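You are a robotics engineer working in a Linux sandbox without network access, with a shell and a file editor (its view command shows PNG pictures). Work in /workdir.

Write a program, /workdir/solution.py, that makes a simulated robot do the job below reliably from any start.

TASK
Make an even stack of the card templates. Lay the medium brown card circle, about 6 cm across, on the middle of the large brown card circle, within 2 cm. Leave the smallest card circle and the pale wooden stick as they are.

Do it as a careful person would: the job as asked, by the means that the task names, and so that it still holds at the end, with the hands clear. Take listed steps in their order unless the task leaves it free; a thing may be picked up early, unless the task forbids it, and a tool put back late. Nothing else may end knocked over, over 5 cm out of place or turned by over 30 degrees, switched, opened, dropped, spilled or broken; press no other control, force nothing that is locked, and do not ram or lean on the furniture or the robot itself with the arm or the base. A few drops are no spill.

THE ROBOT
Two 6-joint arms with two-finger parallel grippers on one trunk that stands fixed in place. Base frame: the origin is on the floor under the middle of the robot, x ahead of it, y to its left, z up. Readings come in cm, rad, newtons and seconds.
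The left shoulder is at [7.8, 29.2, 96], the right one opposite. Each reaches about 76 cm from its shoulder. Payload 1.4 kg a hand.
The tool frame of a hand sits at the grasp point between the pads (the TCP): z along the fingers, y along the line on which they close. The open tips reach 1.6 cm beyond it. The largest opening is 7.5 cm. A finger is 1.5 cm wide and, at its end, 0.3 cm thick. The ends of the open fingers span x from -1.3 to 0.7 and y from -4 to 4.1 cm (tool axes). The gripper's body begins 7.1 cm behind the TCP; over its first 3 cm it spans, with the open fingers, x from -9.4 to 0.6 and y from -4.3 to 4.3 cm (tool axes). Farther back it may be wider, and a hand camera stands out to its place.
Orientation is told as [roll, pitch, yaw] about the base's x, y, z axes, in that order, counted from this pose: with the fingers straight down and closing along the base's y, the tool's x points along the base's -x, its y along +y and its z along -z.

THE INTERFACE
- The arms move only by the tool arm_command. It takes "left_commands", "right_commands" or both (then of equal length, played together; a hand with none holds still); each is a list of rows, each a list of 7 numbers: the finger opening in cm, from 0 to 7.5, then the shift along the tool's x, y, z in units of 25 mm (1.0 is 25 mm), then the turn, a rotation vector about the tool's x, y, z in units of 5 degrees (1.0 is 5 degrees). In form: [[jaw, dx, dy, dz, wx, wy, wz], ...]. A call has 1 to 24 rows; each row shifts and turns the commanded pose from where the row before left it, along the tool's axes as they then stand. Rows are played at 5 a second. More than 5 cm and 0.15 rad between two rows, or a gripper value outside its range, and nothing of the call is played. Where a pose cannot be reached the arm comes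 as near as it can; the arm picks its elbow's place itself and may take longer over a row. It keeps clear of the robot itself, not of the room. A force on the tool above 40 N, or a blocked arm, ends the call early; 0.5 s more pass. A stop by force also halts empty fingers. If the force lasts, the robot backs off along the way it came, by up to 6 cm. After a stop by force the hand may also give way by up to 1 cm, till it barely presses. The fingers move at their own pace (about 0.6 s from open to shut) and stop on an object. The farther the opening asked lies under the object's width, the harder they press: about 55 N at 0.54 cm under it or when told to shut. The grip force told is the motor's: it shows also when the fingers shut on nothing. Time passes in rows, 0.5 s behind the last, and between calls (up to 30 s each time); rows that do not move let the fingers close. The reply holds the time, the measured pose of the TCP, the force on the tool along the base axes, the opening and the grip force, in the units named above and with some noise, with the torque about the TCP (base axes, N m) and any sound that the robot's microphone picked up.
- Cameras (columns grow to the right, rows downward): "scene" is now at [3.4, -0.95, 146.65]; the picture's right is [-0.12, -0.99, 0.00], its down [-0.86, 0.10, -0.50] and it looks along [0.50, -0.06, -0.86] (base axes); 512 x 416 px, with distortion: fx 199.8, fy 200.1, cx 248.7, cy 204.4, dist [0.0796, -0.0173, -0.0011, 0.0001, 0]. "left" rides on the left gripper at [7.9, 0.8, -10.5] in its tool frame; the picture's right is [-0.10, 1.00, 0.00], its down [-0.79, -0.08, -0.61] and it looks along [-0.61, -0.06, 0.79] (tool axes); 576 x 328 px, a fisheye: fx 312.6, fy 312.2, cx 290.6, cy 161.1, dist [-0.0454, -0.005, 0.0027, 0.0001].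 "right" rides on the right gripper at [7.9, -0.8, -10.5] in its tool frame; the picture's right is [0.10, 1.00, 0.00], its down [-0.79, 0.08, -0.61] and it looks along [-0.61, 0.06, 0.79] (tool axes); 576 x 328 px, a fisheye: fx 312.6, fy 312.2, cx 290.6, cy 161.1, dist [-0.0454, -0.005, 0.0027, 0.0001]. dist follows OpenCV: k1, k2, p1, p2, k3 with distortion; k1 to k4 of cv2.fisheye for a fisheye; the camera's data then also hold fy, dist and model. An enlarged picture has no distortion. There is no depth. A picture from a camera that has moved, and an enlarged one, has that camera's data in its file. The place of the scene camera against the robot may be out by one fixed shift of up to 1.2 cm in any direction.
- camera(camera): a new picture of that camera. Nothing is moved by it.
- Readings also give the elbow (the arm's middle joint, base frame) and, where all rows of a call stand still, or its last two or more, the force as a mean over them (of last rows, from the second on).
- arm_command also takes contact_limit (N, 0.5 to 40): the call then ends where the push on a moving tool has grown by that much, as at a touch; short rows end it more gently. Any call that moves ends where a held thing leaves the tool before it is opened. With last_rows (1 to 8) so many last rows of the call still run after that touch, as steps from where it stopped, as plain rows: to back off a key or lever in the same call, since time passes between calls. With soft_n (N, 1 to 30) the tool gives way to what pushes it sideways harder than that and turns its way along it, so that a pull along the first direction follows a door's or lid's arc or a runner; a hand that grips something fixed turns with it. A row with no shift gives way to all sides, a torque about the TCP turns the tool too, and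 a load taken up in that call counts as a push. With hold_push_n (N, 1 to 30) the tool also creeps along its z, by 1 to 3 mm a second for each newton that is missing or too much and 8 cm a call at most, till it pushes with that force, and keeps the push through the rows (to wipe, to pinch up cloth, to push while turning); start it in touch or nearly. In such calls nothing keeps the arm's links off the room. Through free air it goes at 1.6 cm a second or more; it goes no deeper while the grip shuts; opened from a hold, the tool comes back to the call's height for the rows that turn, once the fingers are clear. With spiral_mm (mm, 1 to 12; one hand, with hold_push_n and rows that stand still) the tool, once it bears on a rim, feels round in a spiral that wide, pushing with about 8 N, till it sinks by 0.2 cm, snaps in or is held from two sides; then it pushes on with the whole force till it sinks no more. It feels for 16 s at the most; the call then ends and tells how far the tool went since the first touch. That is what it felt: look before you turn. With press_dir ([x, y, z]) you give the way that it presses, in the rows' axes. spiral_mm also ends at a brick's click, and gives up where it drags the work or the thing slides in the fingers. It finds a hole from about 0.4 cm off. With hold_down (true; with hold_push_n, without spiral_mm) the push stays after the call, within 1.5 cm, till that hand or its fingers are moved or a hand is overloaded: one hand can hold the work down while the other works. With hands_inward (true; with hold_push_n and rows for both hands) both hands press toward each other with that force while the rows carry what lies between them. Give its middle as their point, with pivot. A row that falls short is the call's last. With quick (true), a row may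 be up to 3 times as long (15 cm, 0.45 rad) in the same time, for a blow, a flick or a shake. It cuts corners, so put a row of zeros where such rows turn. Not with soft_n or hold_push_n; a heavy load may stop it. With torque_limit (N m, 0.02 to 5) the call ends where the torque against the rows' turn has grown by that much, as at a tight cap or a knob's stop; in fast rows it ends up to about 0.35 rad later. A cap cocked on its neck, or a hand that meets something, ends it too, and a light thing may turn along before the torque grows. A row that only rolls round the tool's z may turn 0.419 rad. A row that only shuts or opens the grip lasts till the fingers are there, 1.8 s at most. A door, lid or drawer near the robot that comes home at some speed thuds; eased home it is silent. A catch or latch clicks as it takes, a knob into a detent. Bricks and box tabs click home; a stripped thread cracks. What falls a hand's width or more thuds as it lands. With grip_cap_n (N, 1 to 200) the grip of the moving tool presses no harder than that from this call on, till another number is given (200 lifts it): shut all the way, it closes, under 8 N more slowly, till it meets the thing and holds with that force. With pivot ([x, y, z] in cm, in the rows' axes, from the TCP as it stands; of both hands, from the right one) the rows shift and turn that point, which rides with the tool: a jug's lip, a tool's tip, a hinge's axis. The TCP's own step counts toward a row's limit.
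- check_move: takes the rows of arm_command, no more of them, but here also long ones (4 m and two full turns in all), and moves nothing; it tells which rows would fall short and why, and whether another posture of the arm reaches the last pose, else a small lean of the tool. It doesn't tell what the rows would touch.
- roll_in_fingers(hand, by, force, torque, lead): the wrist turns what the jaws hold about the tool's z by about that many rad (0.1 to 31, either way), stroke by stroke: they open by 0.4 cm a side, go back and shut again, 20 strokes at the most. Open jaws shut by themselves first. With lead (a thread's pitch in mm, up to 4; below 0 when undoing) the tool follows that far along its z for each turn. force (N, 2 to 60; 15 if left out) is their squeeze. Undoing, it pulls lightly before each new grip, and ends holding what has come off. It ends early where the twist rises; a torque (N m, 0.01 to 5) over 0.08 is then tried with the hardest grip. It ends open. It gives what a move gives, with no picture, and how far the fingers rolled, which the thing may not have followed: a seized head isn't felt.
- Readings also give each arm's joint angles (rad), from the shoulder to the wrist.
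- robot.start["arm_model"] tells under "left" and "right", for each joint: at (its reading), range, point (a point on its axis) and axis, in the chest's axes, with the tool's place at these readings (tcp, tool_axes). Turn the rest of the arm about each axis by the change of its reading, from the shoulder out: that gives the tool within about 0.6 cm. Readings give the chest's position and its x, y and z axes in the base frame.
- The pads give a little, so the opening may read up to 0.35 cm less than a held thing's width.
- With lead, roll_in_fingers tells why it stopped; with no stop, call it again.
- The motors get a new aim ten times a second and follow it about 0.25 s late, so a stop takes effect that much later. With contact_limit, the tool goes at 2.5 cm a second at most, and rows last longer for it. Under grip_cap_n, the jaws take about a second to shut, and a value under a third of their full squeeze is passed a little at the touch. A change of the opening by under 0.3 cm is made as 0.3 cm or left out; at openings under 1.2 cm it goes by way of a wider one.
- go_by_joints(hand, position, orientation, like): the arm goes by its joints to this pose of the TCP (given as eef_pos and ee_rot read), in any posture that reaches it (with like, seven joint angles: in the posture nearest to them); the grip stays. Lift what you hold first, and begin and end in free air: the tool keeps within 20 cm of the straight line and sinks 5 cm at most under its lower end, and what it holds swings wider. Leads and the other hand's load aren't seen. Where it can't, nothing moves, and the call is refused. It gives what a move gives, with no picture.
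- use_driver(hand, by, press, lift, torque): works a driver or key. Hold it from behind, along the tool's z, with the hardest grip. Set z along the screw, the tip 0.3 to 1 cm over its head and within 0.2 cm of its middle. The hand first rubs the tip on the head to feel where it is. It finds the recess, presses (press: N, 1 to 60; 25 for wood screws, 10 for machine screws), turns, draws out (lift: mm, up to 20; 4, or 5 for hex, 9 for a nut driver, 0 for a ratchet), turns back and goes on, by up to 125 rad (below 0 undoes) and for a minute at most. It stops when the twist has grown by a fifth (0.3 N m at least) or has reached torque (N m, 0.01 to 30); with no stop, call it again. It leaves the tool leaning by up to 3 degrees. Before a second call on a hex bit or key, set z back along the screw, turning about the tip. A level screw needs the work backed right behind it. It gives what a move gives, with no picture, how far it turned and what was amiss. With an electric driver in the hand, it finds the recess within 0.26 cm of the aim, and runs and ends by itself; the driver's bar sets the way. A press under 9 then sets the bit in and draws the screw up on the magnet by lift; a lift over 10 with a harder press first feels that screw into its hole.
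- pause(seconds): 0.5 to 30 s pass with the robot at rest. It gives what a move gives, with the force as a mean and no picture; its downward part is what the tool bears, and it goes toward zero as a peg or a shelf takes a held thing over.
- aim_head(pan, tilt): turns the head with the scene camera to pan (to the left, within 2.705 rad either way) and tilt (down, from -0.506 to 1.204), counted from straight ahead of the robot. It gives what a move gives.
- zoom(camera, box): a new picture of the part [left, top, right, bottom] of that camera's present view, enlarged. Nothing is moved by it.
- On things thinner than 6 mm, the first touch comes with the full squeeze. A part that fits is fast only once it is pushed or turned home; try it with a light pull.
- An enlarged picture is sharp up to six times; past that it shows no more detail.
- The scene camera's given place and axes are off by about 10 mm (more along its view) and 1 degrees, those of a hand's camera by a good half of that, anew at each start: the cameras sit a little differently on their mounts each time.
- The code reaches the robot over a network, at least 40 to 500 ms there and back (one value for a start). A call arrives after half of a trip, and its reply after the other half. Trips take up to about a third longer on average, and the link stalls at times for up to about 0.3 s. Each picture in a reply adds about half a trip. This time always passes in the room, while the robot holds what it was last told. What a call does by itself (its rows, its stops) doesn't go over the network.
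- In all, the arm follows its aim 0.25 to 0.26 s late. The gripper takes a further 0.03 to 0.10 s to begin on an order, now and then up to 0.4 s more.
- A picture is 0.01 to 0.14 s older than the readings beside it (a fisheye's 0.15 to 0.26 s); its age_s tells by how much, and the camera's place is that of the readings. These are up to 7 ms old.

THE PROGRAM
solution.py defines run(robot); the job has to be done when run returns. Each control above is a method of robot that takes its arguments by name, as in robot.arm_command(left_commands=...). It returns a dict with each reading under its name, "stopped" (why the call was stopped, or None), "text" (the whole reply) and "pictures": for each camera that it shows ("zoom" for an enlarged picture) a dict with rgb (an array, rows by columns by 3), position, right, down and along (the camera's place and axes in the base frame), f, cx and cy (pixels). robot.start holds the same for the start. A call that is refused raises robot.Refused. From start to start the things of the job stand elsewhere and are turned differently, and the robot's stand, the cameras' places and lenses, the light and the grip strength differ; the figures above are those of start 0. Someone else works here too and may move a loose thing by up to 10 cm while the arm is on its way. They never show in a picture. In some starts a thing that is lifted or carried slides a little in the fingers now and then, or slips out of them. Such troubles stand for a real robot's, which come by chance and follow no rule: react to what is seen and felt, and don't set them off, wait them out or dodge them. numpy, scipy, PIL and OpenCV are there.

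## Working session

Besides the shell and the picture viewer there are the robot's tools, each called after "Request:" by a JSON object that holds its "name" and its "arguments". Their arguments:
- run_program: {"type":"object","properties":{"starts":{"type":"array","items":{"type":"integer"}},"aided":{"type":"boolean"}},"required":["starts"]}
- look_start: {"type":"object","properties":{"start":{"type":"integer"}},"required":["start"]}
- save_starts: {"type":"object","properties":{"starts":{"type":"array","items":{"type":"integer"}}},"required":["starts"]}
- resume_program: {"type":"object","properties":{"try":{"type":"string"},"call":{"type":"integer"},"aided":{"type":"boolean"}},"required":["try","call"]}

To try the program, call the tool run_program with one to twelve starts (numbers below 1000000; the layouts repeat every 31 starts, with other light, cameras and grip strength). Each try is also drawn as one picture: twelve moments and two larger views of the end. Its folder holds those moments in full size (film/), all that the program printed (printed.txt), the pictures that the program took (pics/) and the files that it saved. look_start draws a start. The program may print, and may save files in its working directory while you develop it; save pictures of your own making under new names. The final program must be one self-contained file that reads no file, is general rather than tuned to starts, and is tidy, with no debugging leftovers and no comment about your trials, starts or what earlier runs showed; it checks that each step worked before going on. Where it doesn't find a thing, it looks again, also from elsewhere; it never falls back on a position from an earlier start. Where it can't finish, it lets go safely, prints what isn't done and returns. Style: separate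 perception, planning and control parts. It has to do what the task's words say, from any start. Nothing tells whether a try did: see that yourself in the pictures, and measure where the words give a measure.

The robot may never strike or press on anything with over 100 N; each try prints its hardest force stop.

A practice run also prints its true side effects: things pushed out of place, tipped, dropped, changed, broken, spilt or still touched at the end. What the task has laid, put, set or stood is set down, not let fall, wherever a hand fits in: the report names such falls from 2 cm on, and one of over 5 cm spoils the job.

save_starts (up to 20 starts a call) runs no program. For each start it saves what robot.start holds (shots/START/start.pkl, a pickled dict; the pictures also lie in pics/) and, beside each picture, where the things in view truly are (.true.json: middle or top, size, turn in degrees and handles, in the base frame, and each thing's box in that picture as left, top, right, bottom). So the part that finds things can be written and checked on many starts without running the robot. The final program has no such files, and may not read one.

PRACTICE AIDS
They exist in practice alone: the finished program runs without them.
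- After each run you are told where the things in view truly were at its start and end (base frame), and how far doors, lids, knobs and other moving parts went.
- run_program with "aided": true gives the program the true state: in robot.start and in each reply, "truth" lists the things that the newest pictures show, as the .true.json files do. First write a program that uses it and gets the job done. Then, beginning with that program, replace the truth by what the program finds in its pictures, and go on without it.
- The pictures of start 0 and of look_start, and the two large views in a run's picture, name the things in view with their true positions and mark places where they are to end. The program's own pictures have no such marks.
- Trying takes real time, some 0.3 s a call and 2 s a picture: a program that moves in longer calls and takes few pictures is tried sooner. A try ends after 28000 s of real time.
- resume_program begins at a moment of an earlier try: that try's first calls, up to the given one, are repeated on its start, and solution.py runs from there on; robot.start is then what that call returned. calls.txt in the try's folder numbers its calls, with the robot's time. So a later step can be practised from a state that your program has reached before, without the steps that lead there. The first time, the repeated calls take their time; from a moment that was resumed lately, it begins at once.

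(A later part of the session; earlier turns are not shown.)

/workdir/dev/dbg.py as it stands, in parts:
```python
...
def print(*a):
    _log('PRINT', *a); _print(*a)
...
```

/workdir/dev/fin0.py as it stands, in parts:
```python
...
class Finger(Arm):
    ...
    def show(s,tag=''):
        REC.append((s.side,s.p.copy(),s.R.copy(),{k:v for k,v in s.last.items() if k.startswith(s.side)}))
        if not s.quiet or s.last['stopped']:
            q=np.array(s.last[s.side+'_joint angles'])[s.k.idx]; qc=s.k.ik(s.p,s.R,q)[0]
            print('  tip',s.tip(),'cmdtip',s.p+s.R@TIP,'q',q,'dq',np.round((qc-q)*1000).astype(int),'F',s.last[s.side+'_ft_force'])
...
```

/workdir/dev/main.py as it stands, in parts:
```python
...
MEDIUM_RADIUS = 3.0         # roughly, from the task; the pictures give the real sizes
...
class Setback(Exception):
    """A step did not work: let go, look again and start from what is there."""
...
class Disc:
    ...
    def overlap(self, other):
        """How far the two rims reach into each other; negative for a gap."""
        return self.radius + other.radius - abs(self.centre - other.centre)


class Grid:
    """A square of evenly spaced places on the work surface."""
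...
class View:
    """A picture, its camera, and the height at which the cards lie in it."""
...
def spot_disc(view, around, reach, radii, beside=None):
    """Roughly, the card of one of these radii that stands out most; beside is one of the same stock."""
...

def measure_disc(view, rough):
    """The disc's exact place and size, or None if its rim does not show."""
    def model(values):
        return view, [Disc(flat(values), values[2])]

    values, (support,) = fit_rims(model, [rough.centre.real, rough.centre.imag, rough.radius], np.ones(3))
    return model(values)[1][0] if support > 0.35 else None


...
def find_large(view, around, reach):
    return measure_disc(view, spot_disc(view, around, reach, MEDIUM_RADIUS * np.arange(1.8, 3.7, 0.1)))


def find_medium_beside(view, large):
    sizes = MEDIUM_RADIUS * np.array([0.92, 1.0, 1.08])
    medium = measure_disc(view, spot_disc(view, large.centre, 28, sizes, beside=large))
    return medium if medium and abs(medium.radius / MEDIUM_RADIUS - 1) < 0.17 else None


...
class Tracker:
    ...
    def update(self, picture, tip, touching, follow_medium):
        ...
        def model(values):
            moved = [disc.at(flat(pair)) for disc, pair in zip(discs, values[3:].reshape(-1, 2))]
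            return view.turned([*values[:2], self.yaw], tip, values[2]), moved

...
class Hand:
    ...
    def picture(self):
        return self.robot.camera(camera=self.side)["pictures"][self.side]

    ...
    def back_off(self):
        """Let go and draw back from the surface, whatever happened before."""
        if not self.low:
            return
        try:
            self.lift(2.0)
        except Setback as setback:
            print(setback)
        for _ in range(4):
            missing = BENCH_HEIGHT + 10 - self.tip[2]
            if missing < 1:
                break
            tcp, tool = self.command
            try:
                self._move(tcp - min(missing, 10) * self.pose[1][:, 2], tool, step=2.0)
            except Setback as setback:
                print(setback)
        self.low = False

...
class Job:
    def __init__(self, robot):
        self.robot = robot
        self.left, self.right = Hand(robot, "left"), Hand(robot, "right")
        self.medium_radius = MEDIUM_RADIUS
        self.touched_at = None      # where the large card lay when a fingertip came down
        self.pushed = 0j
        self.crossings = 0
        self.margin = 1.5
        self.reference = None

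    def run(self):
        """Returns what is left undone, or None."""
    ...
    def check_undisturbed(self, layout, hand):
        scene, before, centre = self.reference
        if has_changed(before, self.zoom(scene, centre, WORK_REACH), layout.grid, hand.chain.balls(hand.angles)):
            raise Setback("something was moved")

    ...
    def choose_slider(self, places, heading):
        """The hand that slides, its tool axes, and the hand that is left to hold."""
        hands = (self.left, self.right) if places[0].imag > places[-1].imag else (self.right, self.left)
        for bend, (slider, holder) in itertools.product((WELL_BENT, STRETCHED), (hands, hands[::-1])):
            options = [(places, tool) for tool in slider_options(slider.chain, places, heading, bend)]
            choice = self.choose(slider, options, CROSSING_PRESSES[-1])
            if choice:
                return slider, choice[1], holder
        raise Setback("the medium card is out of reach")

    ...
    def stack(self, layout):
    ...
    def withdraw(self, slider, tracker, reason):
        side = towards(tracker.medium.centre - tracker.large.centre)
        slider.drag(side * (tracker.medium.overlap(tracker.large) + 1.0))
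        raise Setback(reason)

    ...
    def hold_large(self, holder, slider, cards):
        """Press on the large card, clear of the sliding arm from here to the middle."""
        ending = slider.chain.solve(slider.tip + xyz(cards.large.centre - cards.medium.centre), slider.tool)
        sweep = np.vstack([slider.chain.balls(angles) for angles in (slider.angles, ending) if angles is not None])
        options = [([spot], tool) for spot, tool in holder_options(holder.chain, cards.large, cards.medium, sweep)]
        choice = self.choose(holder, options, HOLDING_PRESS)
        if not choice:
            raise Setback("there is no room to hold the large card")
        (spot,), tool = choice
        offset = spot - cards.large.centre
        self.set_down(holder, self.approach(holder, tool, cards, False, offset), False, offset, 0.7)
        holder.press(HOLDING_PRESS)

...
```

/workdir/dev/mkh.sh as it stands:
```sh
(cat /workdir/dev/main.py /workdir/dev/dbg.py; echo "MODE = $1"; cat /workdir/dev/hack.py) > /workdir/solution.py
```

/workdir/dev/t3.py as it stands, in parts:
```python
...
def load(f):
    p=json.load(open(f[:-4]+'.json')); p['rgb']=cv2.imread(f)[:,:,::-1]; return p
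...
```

```bash
cd /workdir; python - <<'EOF'
p='dev/main.py'; s=open(p).read()
s=s.replace('''        hands = (self.left, self.right) if places[0].imag > places[-1].imag else (self.right, self.left)
''','''        first = self.next_slider or (self.left if places[0].imag > places[-1].imag else self.right)
        hands = (self.left, self.right) if first is self.left else (self.right, self.left)
''')
s=s.replace('''        if not choice:
            raise Setback("there is no room to hold the large card")
''','''        if not choice:
            self.next_slider = holder
            raise Setback("there is no room to hold the large card")
''')
s=s.replace('''        self.crossings = 0
        self.margin = 1.5
        self.reference = None
''','''        self.crossings = 0
        self.next_slider = None     # set when the hands have to swap their parts
        self.margin = 1.5           # kept from the robot's own body
        self.reference = None       # the last view from afar
''')
s=s.replace("            except Setback as setback:\n                undone = str(setback)","            except (Setback, self.robot.Refused) as setback:\n                undone = str(setback)")
open(p,'w').write(s)
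EOF
sed -n '/^class Tracker/,/^# ---.* planning/p;/^class Job/,$p' dev/main.py; awk 'length>120{print FILENAME": "FNR": "length}' dev/main.py; python -m pyflakes dev/main.py 2>&1 | head
```

```text
class Tracker:
    """Follows the cards in one hand's pictures, measured from that hand's own fingertip.

    The arm's readings are some degrees off, so each picture is levelled by the cards' rims."""

    def __init__(self, cards, picture):
        self.brightest = View(picture).light        # only the fingers stay dark in all pictures
        self.large, self.medium, self.height = cards.large, cards.medium, BENCH_HEIGHT
        self.bearing = towards(cards.large.centre - cards.medium.centre)
        self.tilt, self.yaw = np.zeros(2), 0.0
        self.tip_range = self.view = None
        self.reach, self.tilt_doubt, self.height_doubt = 6.0, 0.05, 0.7

    def update(self, picture, tip, touching, follow_medium):
        overlap = self.medium.overlap(self.large)
        sticks_out = follow_medium and overlap < 2 * self.medium.radius - 0.8
        rim_shows = follow_medium and overlap < 3.6
        if touching:
            self.height = tip[2]
        discs = [self.large, self.medium] if sticks_out else [self.large]
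        found, support = self._level(self._anchored(View(picture, self.height), tip), tip, discs)
        leader = 1 if rim_shows else 0
        if support[leader] < 0.25:
            raise Setback("the hand's camera does not show the card where it should be")
        drift = found[leader].centre - discs[leader].centre
        self.large = found[0] if support[0] > 0.15 else self.large.at(self.large.centre + drift)
        if rim_shows or not (follow_medium and touching):
            self.medium = self.medium.at(self.medium.centre + drift)
        if follow_medium and not rim_shows:
            self.medium = find_outline(self.view, self.large, self.medium, 1.0) or self.medium
        if touching:
            self._rescale(tip)
        if self.bearing and rim_shows and support[0] > 0.15:
            self._align(tip)
        self.reach, self.tilt_doubt, self.height_doubt = 2.5, 0.012, 0.08 if touching else 0.3

    def _anchored(self, view, tip):
        """Move the camera so that the fingertip in the picture is where the arm reads it."""
        self.brightest = np.maximum(self.brightest, view.light)
        nominal = view.pixels(tip)
        seen = find_fingertip(self.brightest, nominal)
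        if self.tip_range is None:
            self.tip_range = np.linalg.norm(tip - view.origin)
        view.origin = tip - self.tip_range * view.ray(nominal if seen is None else seen)
        return view

    def _level(self, view, tip, discs):
        """Level the view by these discs; returns them as found, and the share of each rim that shows."""
        def model(values):
            moved = [disc.at(flat(pair)) for disc, pair in zip(discs, values[3:].reshape(-1, 2))]
            return view.turned([*values[:2], self.yaw], tip, values[2]), moved

        def fit(centres):
            doubts = np.r_[self.tilt_doubt, self.tilt_doubt, self.height_doubt, [2.0] * 2 * len(discs)]
            return fit_rims(model, [*self.tilt, self.height, *xyz(centres)[:, :2].ravel()], doubts)

        rough = view.turned([*self.tilt, self.yaw], tip, self.height)
        expected = np.array([disc.centre for disc in discs])
        spotted = np.array([spot_disc(rough, disc.centre, self.reach, disc.radius * np.array([0.94, 1, 1.06])).centre
                            for disc in discs])
        guesses = [expected, spotted]
        if abs((spotted - expected)[0] - (spotted - expected)[-1]) > 1.0:
            guesses += [expected + shift for shift in spotted - expected]
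        values, support = max(map(fit, guesses), key=lambda result: sum(result[1]))
        self.tilt, self.height = values[:2], values[2]
        self.view, found = model(values)
        return found, support

    def _rescale(self, tip):
        """The tip is on the cards: slide the camera along its ray to the tip until that shows."""
        ray = (tip - self.view.origin) / self.tip_range
        extra = (self.height - tip[2]) / ray[2]
        if abs(extra) > 2.0:
            raise Setback("the fingertip is not on the surface")
        self.tip_range += extra
        self.height = self.view.height = tip[2]
        self.view.origin = self.view.origin - extra * ray
        self.large, self.medium = (disc.at(disc.centre - extra * flat(ray)) for disc in (self.large, self.medium))

    def _align(self, tip):
        """Turn about the vertical so that the cards bear on each other as they did from afar."""
        correction = self.bearing / towards(self.large.centre - self.medium.centre)
        self.yaw += np.angle(correction)
        self.large, self.medium = (disc.at(flat(tip) + (disc.centre - flat(tip)) * correction)
                                   for disc in (self.large, self.medium))
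        self.bearing = None


# ------------------------------------------------------------------ planning
class Job:
    def __init__(self, robot):
        self.robot = robot
        self.left, self.right = Hand(robot, "left"), Hand(robot, "right")
        self.medium_radius = MEDIUM_RADIUS
        self.touched_at = None      # where the large card lay when a fingertip came down
        self.pushed = 0j
        self.crossings = 0
        self.next_slider = None     # set when the hands have to swap their parts
        self.margin = 1.5           # kept from the robot's own body
        self.reference = None       # the last view from afar

    def run(self):
        """Returns what is left undone, or None."""
        for rounds_left in range(ROUNDS, -1, -1):
            try:
                layout = self.survey()
                miss = abs(layout.medium.centre - layout.large.centre)
                strayed = self.strayed(layout.large)
                if miss < (CENTRED if rounds_left else 1.8) and not (strayed and rounds_left):
                    print(f"The medium card lies {miss:.1f} cm from the middle of the large one.")
                    return None
                undone = f"the medium card is {miss:.1f} cm from the middle of the large one"
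                if rounds_left and strayed and (miss < CENTRED or abs(strayed) > 2.5):
                    self.move_large(layout, -strayed)
                elif rounds_left:
                    self.stack(layout)
            except (Setback, self.robot.Refused) as setback:
                undone = str(setback)
                print(f"Setback: {setback}.")
                if isinstance(setback, HeldUp):
                    self.margin += 1.0
            finally:
                for hand in sorted((self.left, self.right), key=lambda hand: -hand.force):
                    hand.back_off()
        return undone

    def strayed(self, large):
        """How far this work has pushed the large card, if that is worth undoing."""
        if self.touched_at is not None and abs(large.centre - self.touched_at) < 5.0:
            self.pushed += large.centre - self.touched_at
        self.touched_at = None
        return self.pushed if abs(self.pushed) > 1.2 else 0

    # Looking from afar

    def zoom(self, scene, centre, half):
        """An enlarged head camera view of the square about centre."""
        corners = scene.surface_pixels(centre + half * np.array([1, -1, 1j, -1j]))
        rows, columns = scene.light.shape
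        box = np.clip([corners.min(axis=0), corners.max(axis=0)], 0, [columns, rows])
        return View(self.robot.zoom(camera="scene", box=box.astype(int).ravel().tolist())["pictures"]["zoom"])

    def survey(self):
        """Park the arms and find both cards, from other angles too if need be."""
        for swing, pan in ((0, 0.0), (25, 0.4), (25, -0.4)):
            for hand in (self.left, self.right):
                hand.park(swing)
                hand.shut()
            self.robot.aim_head(pan=pan, tilt=1.05)
            scene = View(self.robot.camera(camera="scene")["pictures"]["scene"])
            wide = self.zoom(scene, WORK_AREA * np.exp(0.5j * pan), WORK_REACH)
            large = find_large(wide, WORK_AREA, WORK_REACH)
            if not large:
                continue
            medium = find_medium_beside(wide, large)
            if medium:
                self.medium_radius = medium.radius
            else:
                close = self.zoom(scene, large.centre, large.radius + 2)
                medium = find_outline(close, large, Disc(large.centre, self.medium_radius), large.radius)
            if medium:
                self.reference = scene, wide, WORK_AREA * np.exp(0.5j * pan)
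                return Layout(wide, large, medium)
        raise Setback("the two cards are not both to be seen")

    def check_undisturbed(self, layout, hand):
        scene, before, centre = self.reference
        if has_changed(before, self.zoom(scene, centre, WORK_REACH), layout.grid, hand.chain.balls(hand.angles)):
            raise Setback("something was moved")

    # Working with a fingertip

    def choose(self, hand, options, force):
        """The first (places, tool axes) that the hand can press at, with room to spare if possible."""
        for margin in (self.margin, 0.5):
            for places, tool in options:
                if hand.can_press(places, tool, force, margin):
                    return places, tool
        return None

    def choose_slider(self, places, heading):
        """The hand that slides, its tool axes, and the hand that is left to hold."""
        first = self.next_slider or (self.left if places[0].imag > places[-1].imag else self.right)
        hands = (self.left, self.right) if first is self.left else (self.right, self.left)
        for bend, (slider, holder) in itertools.product((WELL_BENT, STRETCHED), (hands, hands[::-1])):
            options = [(places, tool) for tool in slider_options(slider.chain, places, heading, bend)]
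            choice = self.choose(slider, options, CROSSING_PRESSES[-1])
            if choice:
                return slider, choice[1], holder
        raise Setback("the medium card is out of reach")

    @staticmethod
    def look(hand, tracker, on_medium):
        tracker.update(hand.picture(), hand.tip, hand.force > 0, on_medium)
        return tracker.medium if on_medium else tracker.large

    def approach(self, hand, tool, cards, on_medium, offset):
        """Hover over one of the cards, at offset from its centre; returns the hand's tracker."""
        tracker = Tracker(cards, hand.picture())
        hand.come_near((cards.medium if on_medium else cards.large).centre + offset, tool)
        hand.hover(self.look(hand, tracker, on_medium).centre + offset, tracker.height + 3.0)
        self.look(hand, tracker, on_medium)
        return tracker

    def set_down(self, hand, tracker, on_medium, offset, tolerance):
        """Put the fingertip on a card at offset from its centre; tolerance is for the distance."""
        card, trim = tracker.medium if on_medium else tracker.large, 0j
        for attempt in range(5):
            hand.land(card.centre + offset + trim, tracker.height, LIGHT_PRESS)
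            card = self.look(hand, tracker, on_medium)
            reached = hand.place - card.centre
            radial_miss = abs(abs(reached) - abs(offset))
            if radial_miss < tolerance * (1 + 0.2 * attempt) and abs(reached - offset) < 3 * tolerance:
                return
            if attempt:
                trim += 0.6 * (offset - reached)
            hand.lift()
        raise Setback("the fingertip does not land where it should")

    def slide(self, hand, tracker, goal, tolerance, stride=2.0, longest=5.0):
        """Slide the medium card until its centre is at goal, counted from the large card's centre."""
        for _ in range(int(abs(tracker.large.centre + goal - tracker.medium.centre) / longest) + 3):
            shift = tracker.large.centre + goal - tracker.medium.centre
            if abs(shift) < tolerance:
                return
            self.advance(hand, tracker, shift * min(1, longest / abs(shift)), stride)
        if abs(tracker.large.centre + goal - tracker.medium.centre) > 2 * tolerance:
            raise Setback("the medium card does not follow")

    def advance(self, hand, tracker, shift, stride=2.0):
        """Drag the medium card by shift and look at the result."""
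        grip = hand.place - tracker.medium.centre
        hand.drag(shift, stride)
        tracker.medium = tracker.medium.at(hand.place - grip)
        medium = self.look(hand, tracker, True)
        if abs(hand.place - medium.centre) > medium.radius:
            raise Setback("the fingertip has slipped off the medium card")

    def stack(self, layout):
        large, medium = layout.large, layout.medium
        route = plan_route(layout) if medium.overlap(large) < 0.4 else None
        grip = route.grip if route else towards(medium.centre - large.centre) * (medium.radius - 1.2)
        stops = [medium.centre - large.centre, *([route.via, route.launch] if route else []), 0]
        slider, tool, holder = self.choose_slider([large.centre + stop + grip for stop in stops],
                                                  -towards(route.landing if route else grip))
        tracker = self.approach(slider, tool, layout, True, grip)
        self.check_undisturbed(layout, slider)
        self.touched_at = large.centre
        self.set_down(slider, tracker, True, grip, 0.25 if route else 0.5)
        if route:
            self.cross_rim(slider, tracker, route)
        self.slide_to_middle(slider, holder, tracker)

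    def cross_rim(self, slider, tracker, route):
        """Bring the medium card's leading rim over the large card, which is free to give way."""
        self.slide(slider, tracker, route.via, 0.5)
        self.slide(slider, tracker, route.launch, 0.3)
        grip = (slider.place - tracker.medium.centre) / route.grip
        if abs(np.angle(grip)) > 0.5 or abs(abs(grip) - 1) > 0.12:
            slider.lift()
            self.set_down(slider, tracker, True, route.grip, 0.25)
            self.slide(slider, tracker, route.launch, 0.4)
        slider.press(CROSSING_PRESSES[min(self.crossings, len(CROSSING_PRESSES) - 1)])
        self.crossings += 1
        for _ in range(3):
            self.advance(slider, tracker, tracker.large.centre + route.landing - tracker.medium.centre, 1.5)
            overlap = tracker.medium.overlap(tracker.large)
            if overlap > 0.4:
                slider.press(LIGHT_PRESS)
                return
            if abs(overlap) < 0.12:
                break
        slider.press(LIGHT_PRESS)
        self.withdraw(slider, tracker, "the medium card pushed the large one instead of riding up")

    def withdraw(self, slider, tracker, reason):
        side = towards(tracker.medium.centre - tracker.large.centre)
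        slider.drag(side * (tracker.medium.overlap(tracker.large) + 1.0))
        raise Setback(reason)

    def slide_to_middle(self, slider, holder, tracker):
        """Hold the large card with the other hand and slide the medium one across it."""
        def overlap_by(depth):
            missing = depth - tracker.medium.overlap(tracker.large)
            if missing > 0.3:
                self.advance(slider, tracker, towards(tracker.large.centre - tracker.medium.centre) * missing)
            return missing > 0.3

        if overlap_by(2.0) and tracker.medium.overlap(tracker.large) < 1.0:
            self.withdraw(slider, tracker, "the cards caught on each other")
        self.hold_large(holder, slider, tracker)
        self.advance(slider, tracker, 0)
        if overlap_by(4.3) and not find_outline(tracker.view, tracker.large, tracker.medium, 1.0):
            self.withdraw(slider, tracker, "the medium card does not show on top of the large one")
        self.slide(slider, tracker, 0, 0.35, stride=1.3, longest=3.5)

    def hold_large(self, holder, slider, cards):
        """Press on the large card, clear of the sliding arm from here to the middle."""
        ending = slider.chain.solve(slider.tip + xyz(cards.large.centre - cards.medium.centre), slider.tool)
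        sweep = np.vstack([slider.chain.balls(angles) for angles in (slider.angles, ending) if angles is not None])
        options = [([spot], tool) for spot, tool in holder_options(holder.chain, cards.large, cards.medium, sweep)]
        choice = self.choose(holder, options, HOLDING_PRESS)
        if not choice:
            self.next_slider = holder
            raise Setback("there is no room to hold the large card")
        (spot,), tool = choice
        offset = spot - cards.large.centre
        self.set_down(holder, self.approach(holder, tool, cards, False, offset), False, offset, 0.7)
        holder.press(HOLDING_PRESS)

    def move_large(self, layout, shift):
        """Drag the large card back by its free part, on the side away from the medium one."""
        large, medium = layout.large, layout.medium
        hand = self.right if large.centre.imag < 10 else self.left
        inward = towards(hand.chain.base - large.centre)
        side = max((inward * turn(angle) for angle in (0, -50, 50)),
                   key=lambda side: min(abs(large.centre + 5.5 * side - medium.centre), 5.0))
        offset = side * (large.radius + medium.radius) / 2
        tracker = self.approach(hand, tool_axes(-inward * slope(10), inward * turn(-75)), layout, False, offset)
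        self.check_undisturbed(layout, hand)
        self.touched_at = large.centre
        self.set_down(hand, tracker, False, offset, 0.7)
        hand.drag(shift)


def run(robot):
    job = Job(robot)
    undone = job.run()
    if undone:
        print(f"Not done: the medium card is not stacked on the large one; {undone}.")
python3.13: No module named pyflakes
```

```bash
cd /workdir; cat dev/t10.py
```

```text
# offline check of the scene perception on every wide zoom saved so far
import pickle,sys,glob,re,numpy as np,cv2
sys.path.insert(0,'/workdir/dev'); import main as m
c=lambda z:f"({z.real:.2f},{z.imag:.2f})"
sc=[]
pk=m.Grid.peak
def peak(s,*a): r=pk(s,*a); sc.append(r[0]); return r
m.Grid.peak=peak
fr=m.fit_rims; sup=[]
def fit(*a): r=fr(*a); sup.append(r[1][0]); return r
m.fit_rims=fit
for f in sorted(glob.glob(sys.argv[1] if len(sys.argv)>1 else '/workdir/runs/*/dbg.pkl')):
    d=pickle.load(open(f,'rb')); P=d['pics']; log=open(f.replace('dbg.pkl','log.txt')).read(); seen=set()
    for i,(n,p) in enumerate(P):
        if 'scene' not in p: continue
        t=re.search(rf'\[{n}\] camera.*M-L=(\S+)',log); t=t and t[1]
        if t and t in seen: continue
        seen.add(t)
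        v=m.View(P[i+1][1]['zoom']); sc.clear(); sup.clear(); L=m.find_large(v,m.WORK_AREA,m.WORK_REACH); a=max(sc); sc.clear()
        M=m.find_medium_beside(v,L); b=max(sc); sc.clear(); o=''
        if i+2<len(P) and 'zoom' in P[i+2][1]:
            O=m.find_outline(m.View(P[i+2][1]['zoom']),L,m.Disc(L.centre,3.05),L.radius); o=f"outline {O and c(O.centre-L.centre)} {sc[0]:.2f}"
        print(f.split('/')[-2],n,'true',t,f"L r={L.radius:.2f} s={a:.2f} sup={sup[0]:.2f} | M",M and (c(M.centre-L.centre),round(M.radius,2)),f"s={b:.2f} sup={sup[1]:.2f}",o)
```

```bash
cd /workdir; cat > dev/t16.py <<'EOF'
# false medium candidates when the medium is on the large
import pickle,sys,glob,re,numpy as np,cv2
sys.path.insert(0,'/workdir/dev'); import main as m
c=lambda z:f"({z.real:.1f},{z.imag:.1f})"
sc=[]
pk=m.Grid.peak
def peak(s,*a): r=pk(s,*a); sc.append(r[0]); return r
m.Grid.peak=peak
for f in sorted(glob.glob('/workdir/runs/*/dbg.pkl')):
    d=pickle.load(open(f,'rb')); P=d['pics']; log=open(f.replace('dbg.pkl','log.txt')).read(); seen=set()
    for i,(n,p) in enumerate(P):
        if 'scene' not in p: continue
        t=re.search(rf'\[{n}\] camera.*M-L=\(([-\d.]+),([-\d.]+)\)',log)
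        if not t: continue
        t=complex(float(t[1]),float(t[2]))
        if abs(t)>11 or round(abs(t)) in seen: continue
        seen.add(round(abs(t)))
        v=m.View(P[i+1][1]['zoom']); L=m.find_large(v,m.WORK_AREA,m.WORK_REACH); sc.clear()
        S=m.spot_disc(v,L.centre,28,3*np.array([0.92,1,1.08]),beside=L); b=max(sc); M=m.measure_disc(v,S)
        print(f.split('/')[-2],n,c(t),f"spot {c(S.centre-L.centre)} s={b:.2f}",M and (c(M.centre-L.centre),round(float(M.radius),2)))
EOF
python dev/t16.py
```

```text
021_start1 76 (8.7,3.5) spot (9.1,3.7) s=0.39 ('(9.0,3.6)', 3.07)
022_start1 68 (0.0,0.0) spot (17.5,4.6) s=0.13 ('(17.4,3.8)', 1.96)
023_start0 77 (-0.1,0.1) spot (17.6,3.8) s=0.23 ('(16.8,3.8)', 1.96)
023_start2 75 (0.2,0.1) spot (17.1,4.5) s=0.14 ('(17.1,3.6)', 1.98)
023_start6 71 (-0.1,0.2) spot (16.8,4.8) s=0.13 ('(16.7,3.9)', 1.94)
023_start7 66 (0.1,0.0) spot (17.4,3.1) s=0.26 ('(17.0,3.9)', 1.93)
024_start11 73 (-0.1,0.1) spot (16.0,3.0) s=0.17 ('(16.5,3.8)', 1.92)
024_start12 67 (8.5,3.4) spot (8.6,3.6) s=0.37 ('(8.6,3.5)', 3.03)
024_start12 239 (7.6,3.8) spot (7.7,3.9) s=0.34 ('(7.7,3.9)', 3.03)
024_start3 46 (8.6,3.6) spot (9.2,3.7) s=0.39 ('(9.0,3.6)', 3.08)
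024_start4 55 (8.4,3.4) spot (8.5,3.3) s=0.38 ('(8.4,3.3)', 3.0)
024_start4 117 (0.0,0.2) spot (16.1,4.0) s=0.12 ('(16.0,3.2)', 1.91)
024_start5 49 (8.6,3.3) spot (8.9,3.3) s=0.39 ('(8.8,3.3)', 3.06)
024_start8 122 (8.9,1.4) spot (9.2,1.5) s=0.36 ('(9.1,1.5)', 3.05)
024_start8 192 (8.3,1.8) spot (8.6,1.8) s=0.33 ('(8.4,1.8)', 3.08)
027_start12 94 (6.7,2.5) spot (7.2,2.6) s=0.26 ('(6.8,2.5)', 3.1)
027_start12 190 (0.1,0.0) spot (17.4,4.8) s=0.12 ('(17.2,4.0)', 1.93)
027_start3 91 (0.0,0.1) spot (17.6,4.6) s=0.14 ('(17.5,3.8)', 1.98)
027_start5 75 (0.2,0.2) spot (17.4,4.6) s=0.12 ('(17.1,3.8)', 1.95)
027_start8 89 (-0.1,0.1) spot (17.7,4.1) s=0.21 ('(16.6,4.2)', 1.6)
028_start0 79 (-0.2,0.0) spot (17.9,4.0) s=0.23 ('(17.1,4.0)', 1.97)
028_start12 98 (0.2,0.0) spot (17.2,3.1) s=0.12 ('(17.1,3.9)', 1.94)
028_start13 90 (0.1,0.0) spot (17.8,4.8) s=0.14 ('(17.6,4.0)', 2.0)
028_start15 123 (0.1,0.0) spot (17.7,5.1) s=0.13 ('(17.5,4.2)', 1.98)
029_start10 98 (0.2,0.0) spot (17.7,2.6) s=0.23 ('(17.2,3.5)', 1.91)
029_start14 82 (0.2,0.1) spot (17.5,4.6) s=0.13 ('(17.3,3.8)', 1.95)
029_start33 74 (0.3,0.1) spot (16.4,5.2) s=0.11 ('(16.4,4.3)', 1.88)
029_start9 76 (0.1,0.0) spot (16.8,4.8) s=0.12 ('(16.7,4.0)', 1.93)
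030_start40 78 (2.3,0.9) spot (16.4,4.9) s=0.11 ('(16.4,4.0)', 1.89)
030_start40 125 (0.1,-0.1) spot (16.6,4.9) s=0.11 ('(16.5,4.0)', 1.89)
030_start43 99 (2.3,0.8) spot (17.2,4.7) s=0.14 ('(17.1,3.9)', 1.99)
030_start43 160 (0.2,-0.1) spot (17.1,4.7) s=0.14 ('(17.1,3.9)', 1.99)
031_start31 100 (-0.1,0.1) spot (18.2,3.5) s=0.23 ('(17.2,3.9)', 1.95)
031_start36 134 (0.2,0.1) spot (16.9,4.7) s=0.12 ('(16.8,3.8)', 1.92)
032_start32 169 (5.0,4.5) spot (5.4,4.9) s=0.23 None
032_start32 310 (0.0,0.1) spot (19.4,7.5) s=0.12 ('(19.2,6.6)', 1.92)
032_start38 133 (0.1,0.1) spot (19.2,6.3) s=0.24 ('(19.0,7.2)', 1.89)
033_start62 93 (9.0,1.5) spot (9.4,1.4) s=0.36 ('(9.3,1.4)', 3.13)
033_start62 148 (0.1,0.3) spot (18.6,3.1) s=0.24 ('(17.7,3.3)', 1.99)
033_start63 84 (8.8,0.6) spot (9.1,0.6) s=0.35 ('(9.0,0.5)', 3.04)
033_start63 143 (-0.1,0.1) spot (16.9,4.5) s=0.12 ('(16.7,3.6)', 1.94)
```

```bash
cd /workdir; python - <<'EOF'
p='dev/main.py'; s=open(p).read()
s=s.replace('''def measure_disc(view, rough):
    """The disc's exact place and size, or None if its rim does not show."""''','''def measure_disc(view, rough, share=0.35):
    """The disc's exact place and size, or None if less than this share of its rim shows."""''')
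s=s.replace("    return model(values)[1][0] if support > 0.35 else None","    return model(values)[1][0] if support > share else None")
s=s.replace('''    sizes = MEDIUM_RADIUS * np.array([0.92, 1.0, 1.08])
    medium = measure_disc(view, spot_disc(view, large.centre, 28, sizes, beside=large))
''','''    """The medium card, unless it lies on the large one; the small card is told apart by its size."""
    rough = spot_disc(view, large.centre, 28, MEDIUM_RADIUS * np.array([0.92, 1.0, 1.08]), beside=large)
    medium = measure_disc(view, rough, 0.35 if rough.overlap(large) > 0 else 0.6)
''')
s=s.replace('''    def update(self, picture, tip, touching, follow_medium):
''','''    def update(self, picture, tip, touching, follow_medium):
        """Place the cards anew. The medium one shows by its free rim or, once well on, by its outline."""
''')
s=s.replace('''    def stack(self, layout):
''','''    def stack(self, layout):
        """Take the medium card from where it lies to the middle of the large one."""
''')
s=s.replace('''    def withdraw(self, slider, tracker, reason):
''','''    def withdraw(self, slider, tracker, reason):
        """Draw the medium card clear of the large one and give this attempt up."""
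''')
s=s.replace('''    def check_undisturbed(self, layout, hand):
''','''    def check_undisturbed(self, layout, hand):
        """Someone may have moved a thing while the hand was on its way."""
''')
s=s.replace('''    @staticmethod
    def look(hand, tracker, on_medium):
''','''    @staticmethod
    def look(hand, tracker, on_medium):
        """The card that this hand works on, from a new picture."""
''')
open(p,'w').write(s)
EOF
python dev/t10.py | awk '{print}' | tail -12 | cut -c1-170; cp dev/main.py solution.py; python -c "import solution"; cp dev/main.py dev/main_v6.py
```

```text
032_start32 310 true (0.00,0.10) L r=8.20 s=0.41 sup=0.83 | M None s=0.12 sup=1.00 outline (0.05,0.20) 0.21
032_start38 6 true (12.50,9.30) L r=8.10 s=0.53 sup=0.97 | M ('(12.49,9.57)', np.float64(3.0)) s=0.58 sup=1.00 
032_start38 41 true (14.60,12.20) L r=8.11 s=0.44 sup=0.88 | M ('(14.54,12.53)', np.float64(3.0)) s=0.58 sup=1.00 
032_start38 133 true (0.10,0.10) L r=8.10 s=0.43 sup=0.86 | M None s=0.24 sup=0.84 outline (0.05,0.05) 0.34
033_start62 6 true (12.50,9.30) L r=8.38 s=0.52 sup=0.97 | M ('(13.07,9.48)', np.float64(3.09)) s=0.56 sup=1.00 
033_start62 43 true (12.00,-0.50) L r=8.38 s=0.52 sup=0.97 | M ('(12.39,-0.76)', np.float64(3.12)) s=0.54 sup=1.00 
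033_start62 93 true (9.00,1.50) L r=8.38 s=0.46 sup=0.87 | M ('(9.28,1.37)', np.float64(3.13)) s=0.36 sup=0.67 
033_start62 148 true (0.10,0.30) L r=8.37 s=0.52 sup=0.97 | M None s=0.24 sup=0.74 outline (0.10,0.45) 0.14
033_start63 6 true (12.50,9.30) L r=8.18 s=0.52 sup=0.98 | M ('(12.71,9.35)', np.float64(3.02)) s=0.57 sup=1.00 
033_start63 43 true (11.90,-1.30) L r=8.18 s=0.51 sup=0.97 | M ('(12.04,-1.40)', np.float64(3.05)) s=0.56 sup=1.00 
033_start63 84 true (8.80,0.60) L r=8.18 s=0.45 sup=0.87 | M ('(9.00,0.54)', np.float64(3.04)) s=0.35 sup=0.65 
033_start63 143 true (-0.10,0.10) L r=8.17 s=0.52 sup=0.96 | M None s=0.12 sup=1.00 outline (-0.10,0.20) 0.20
```

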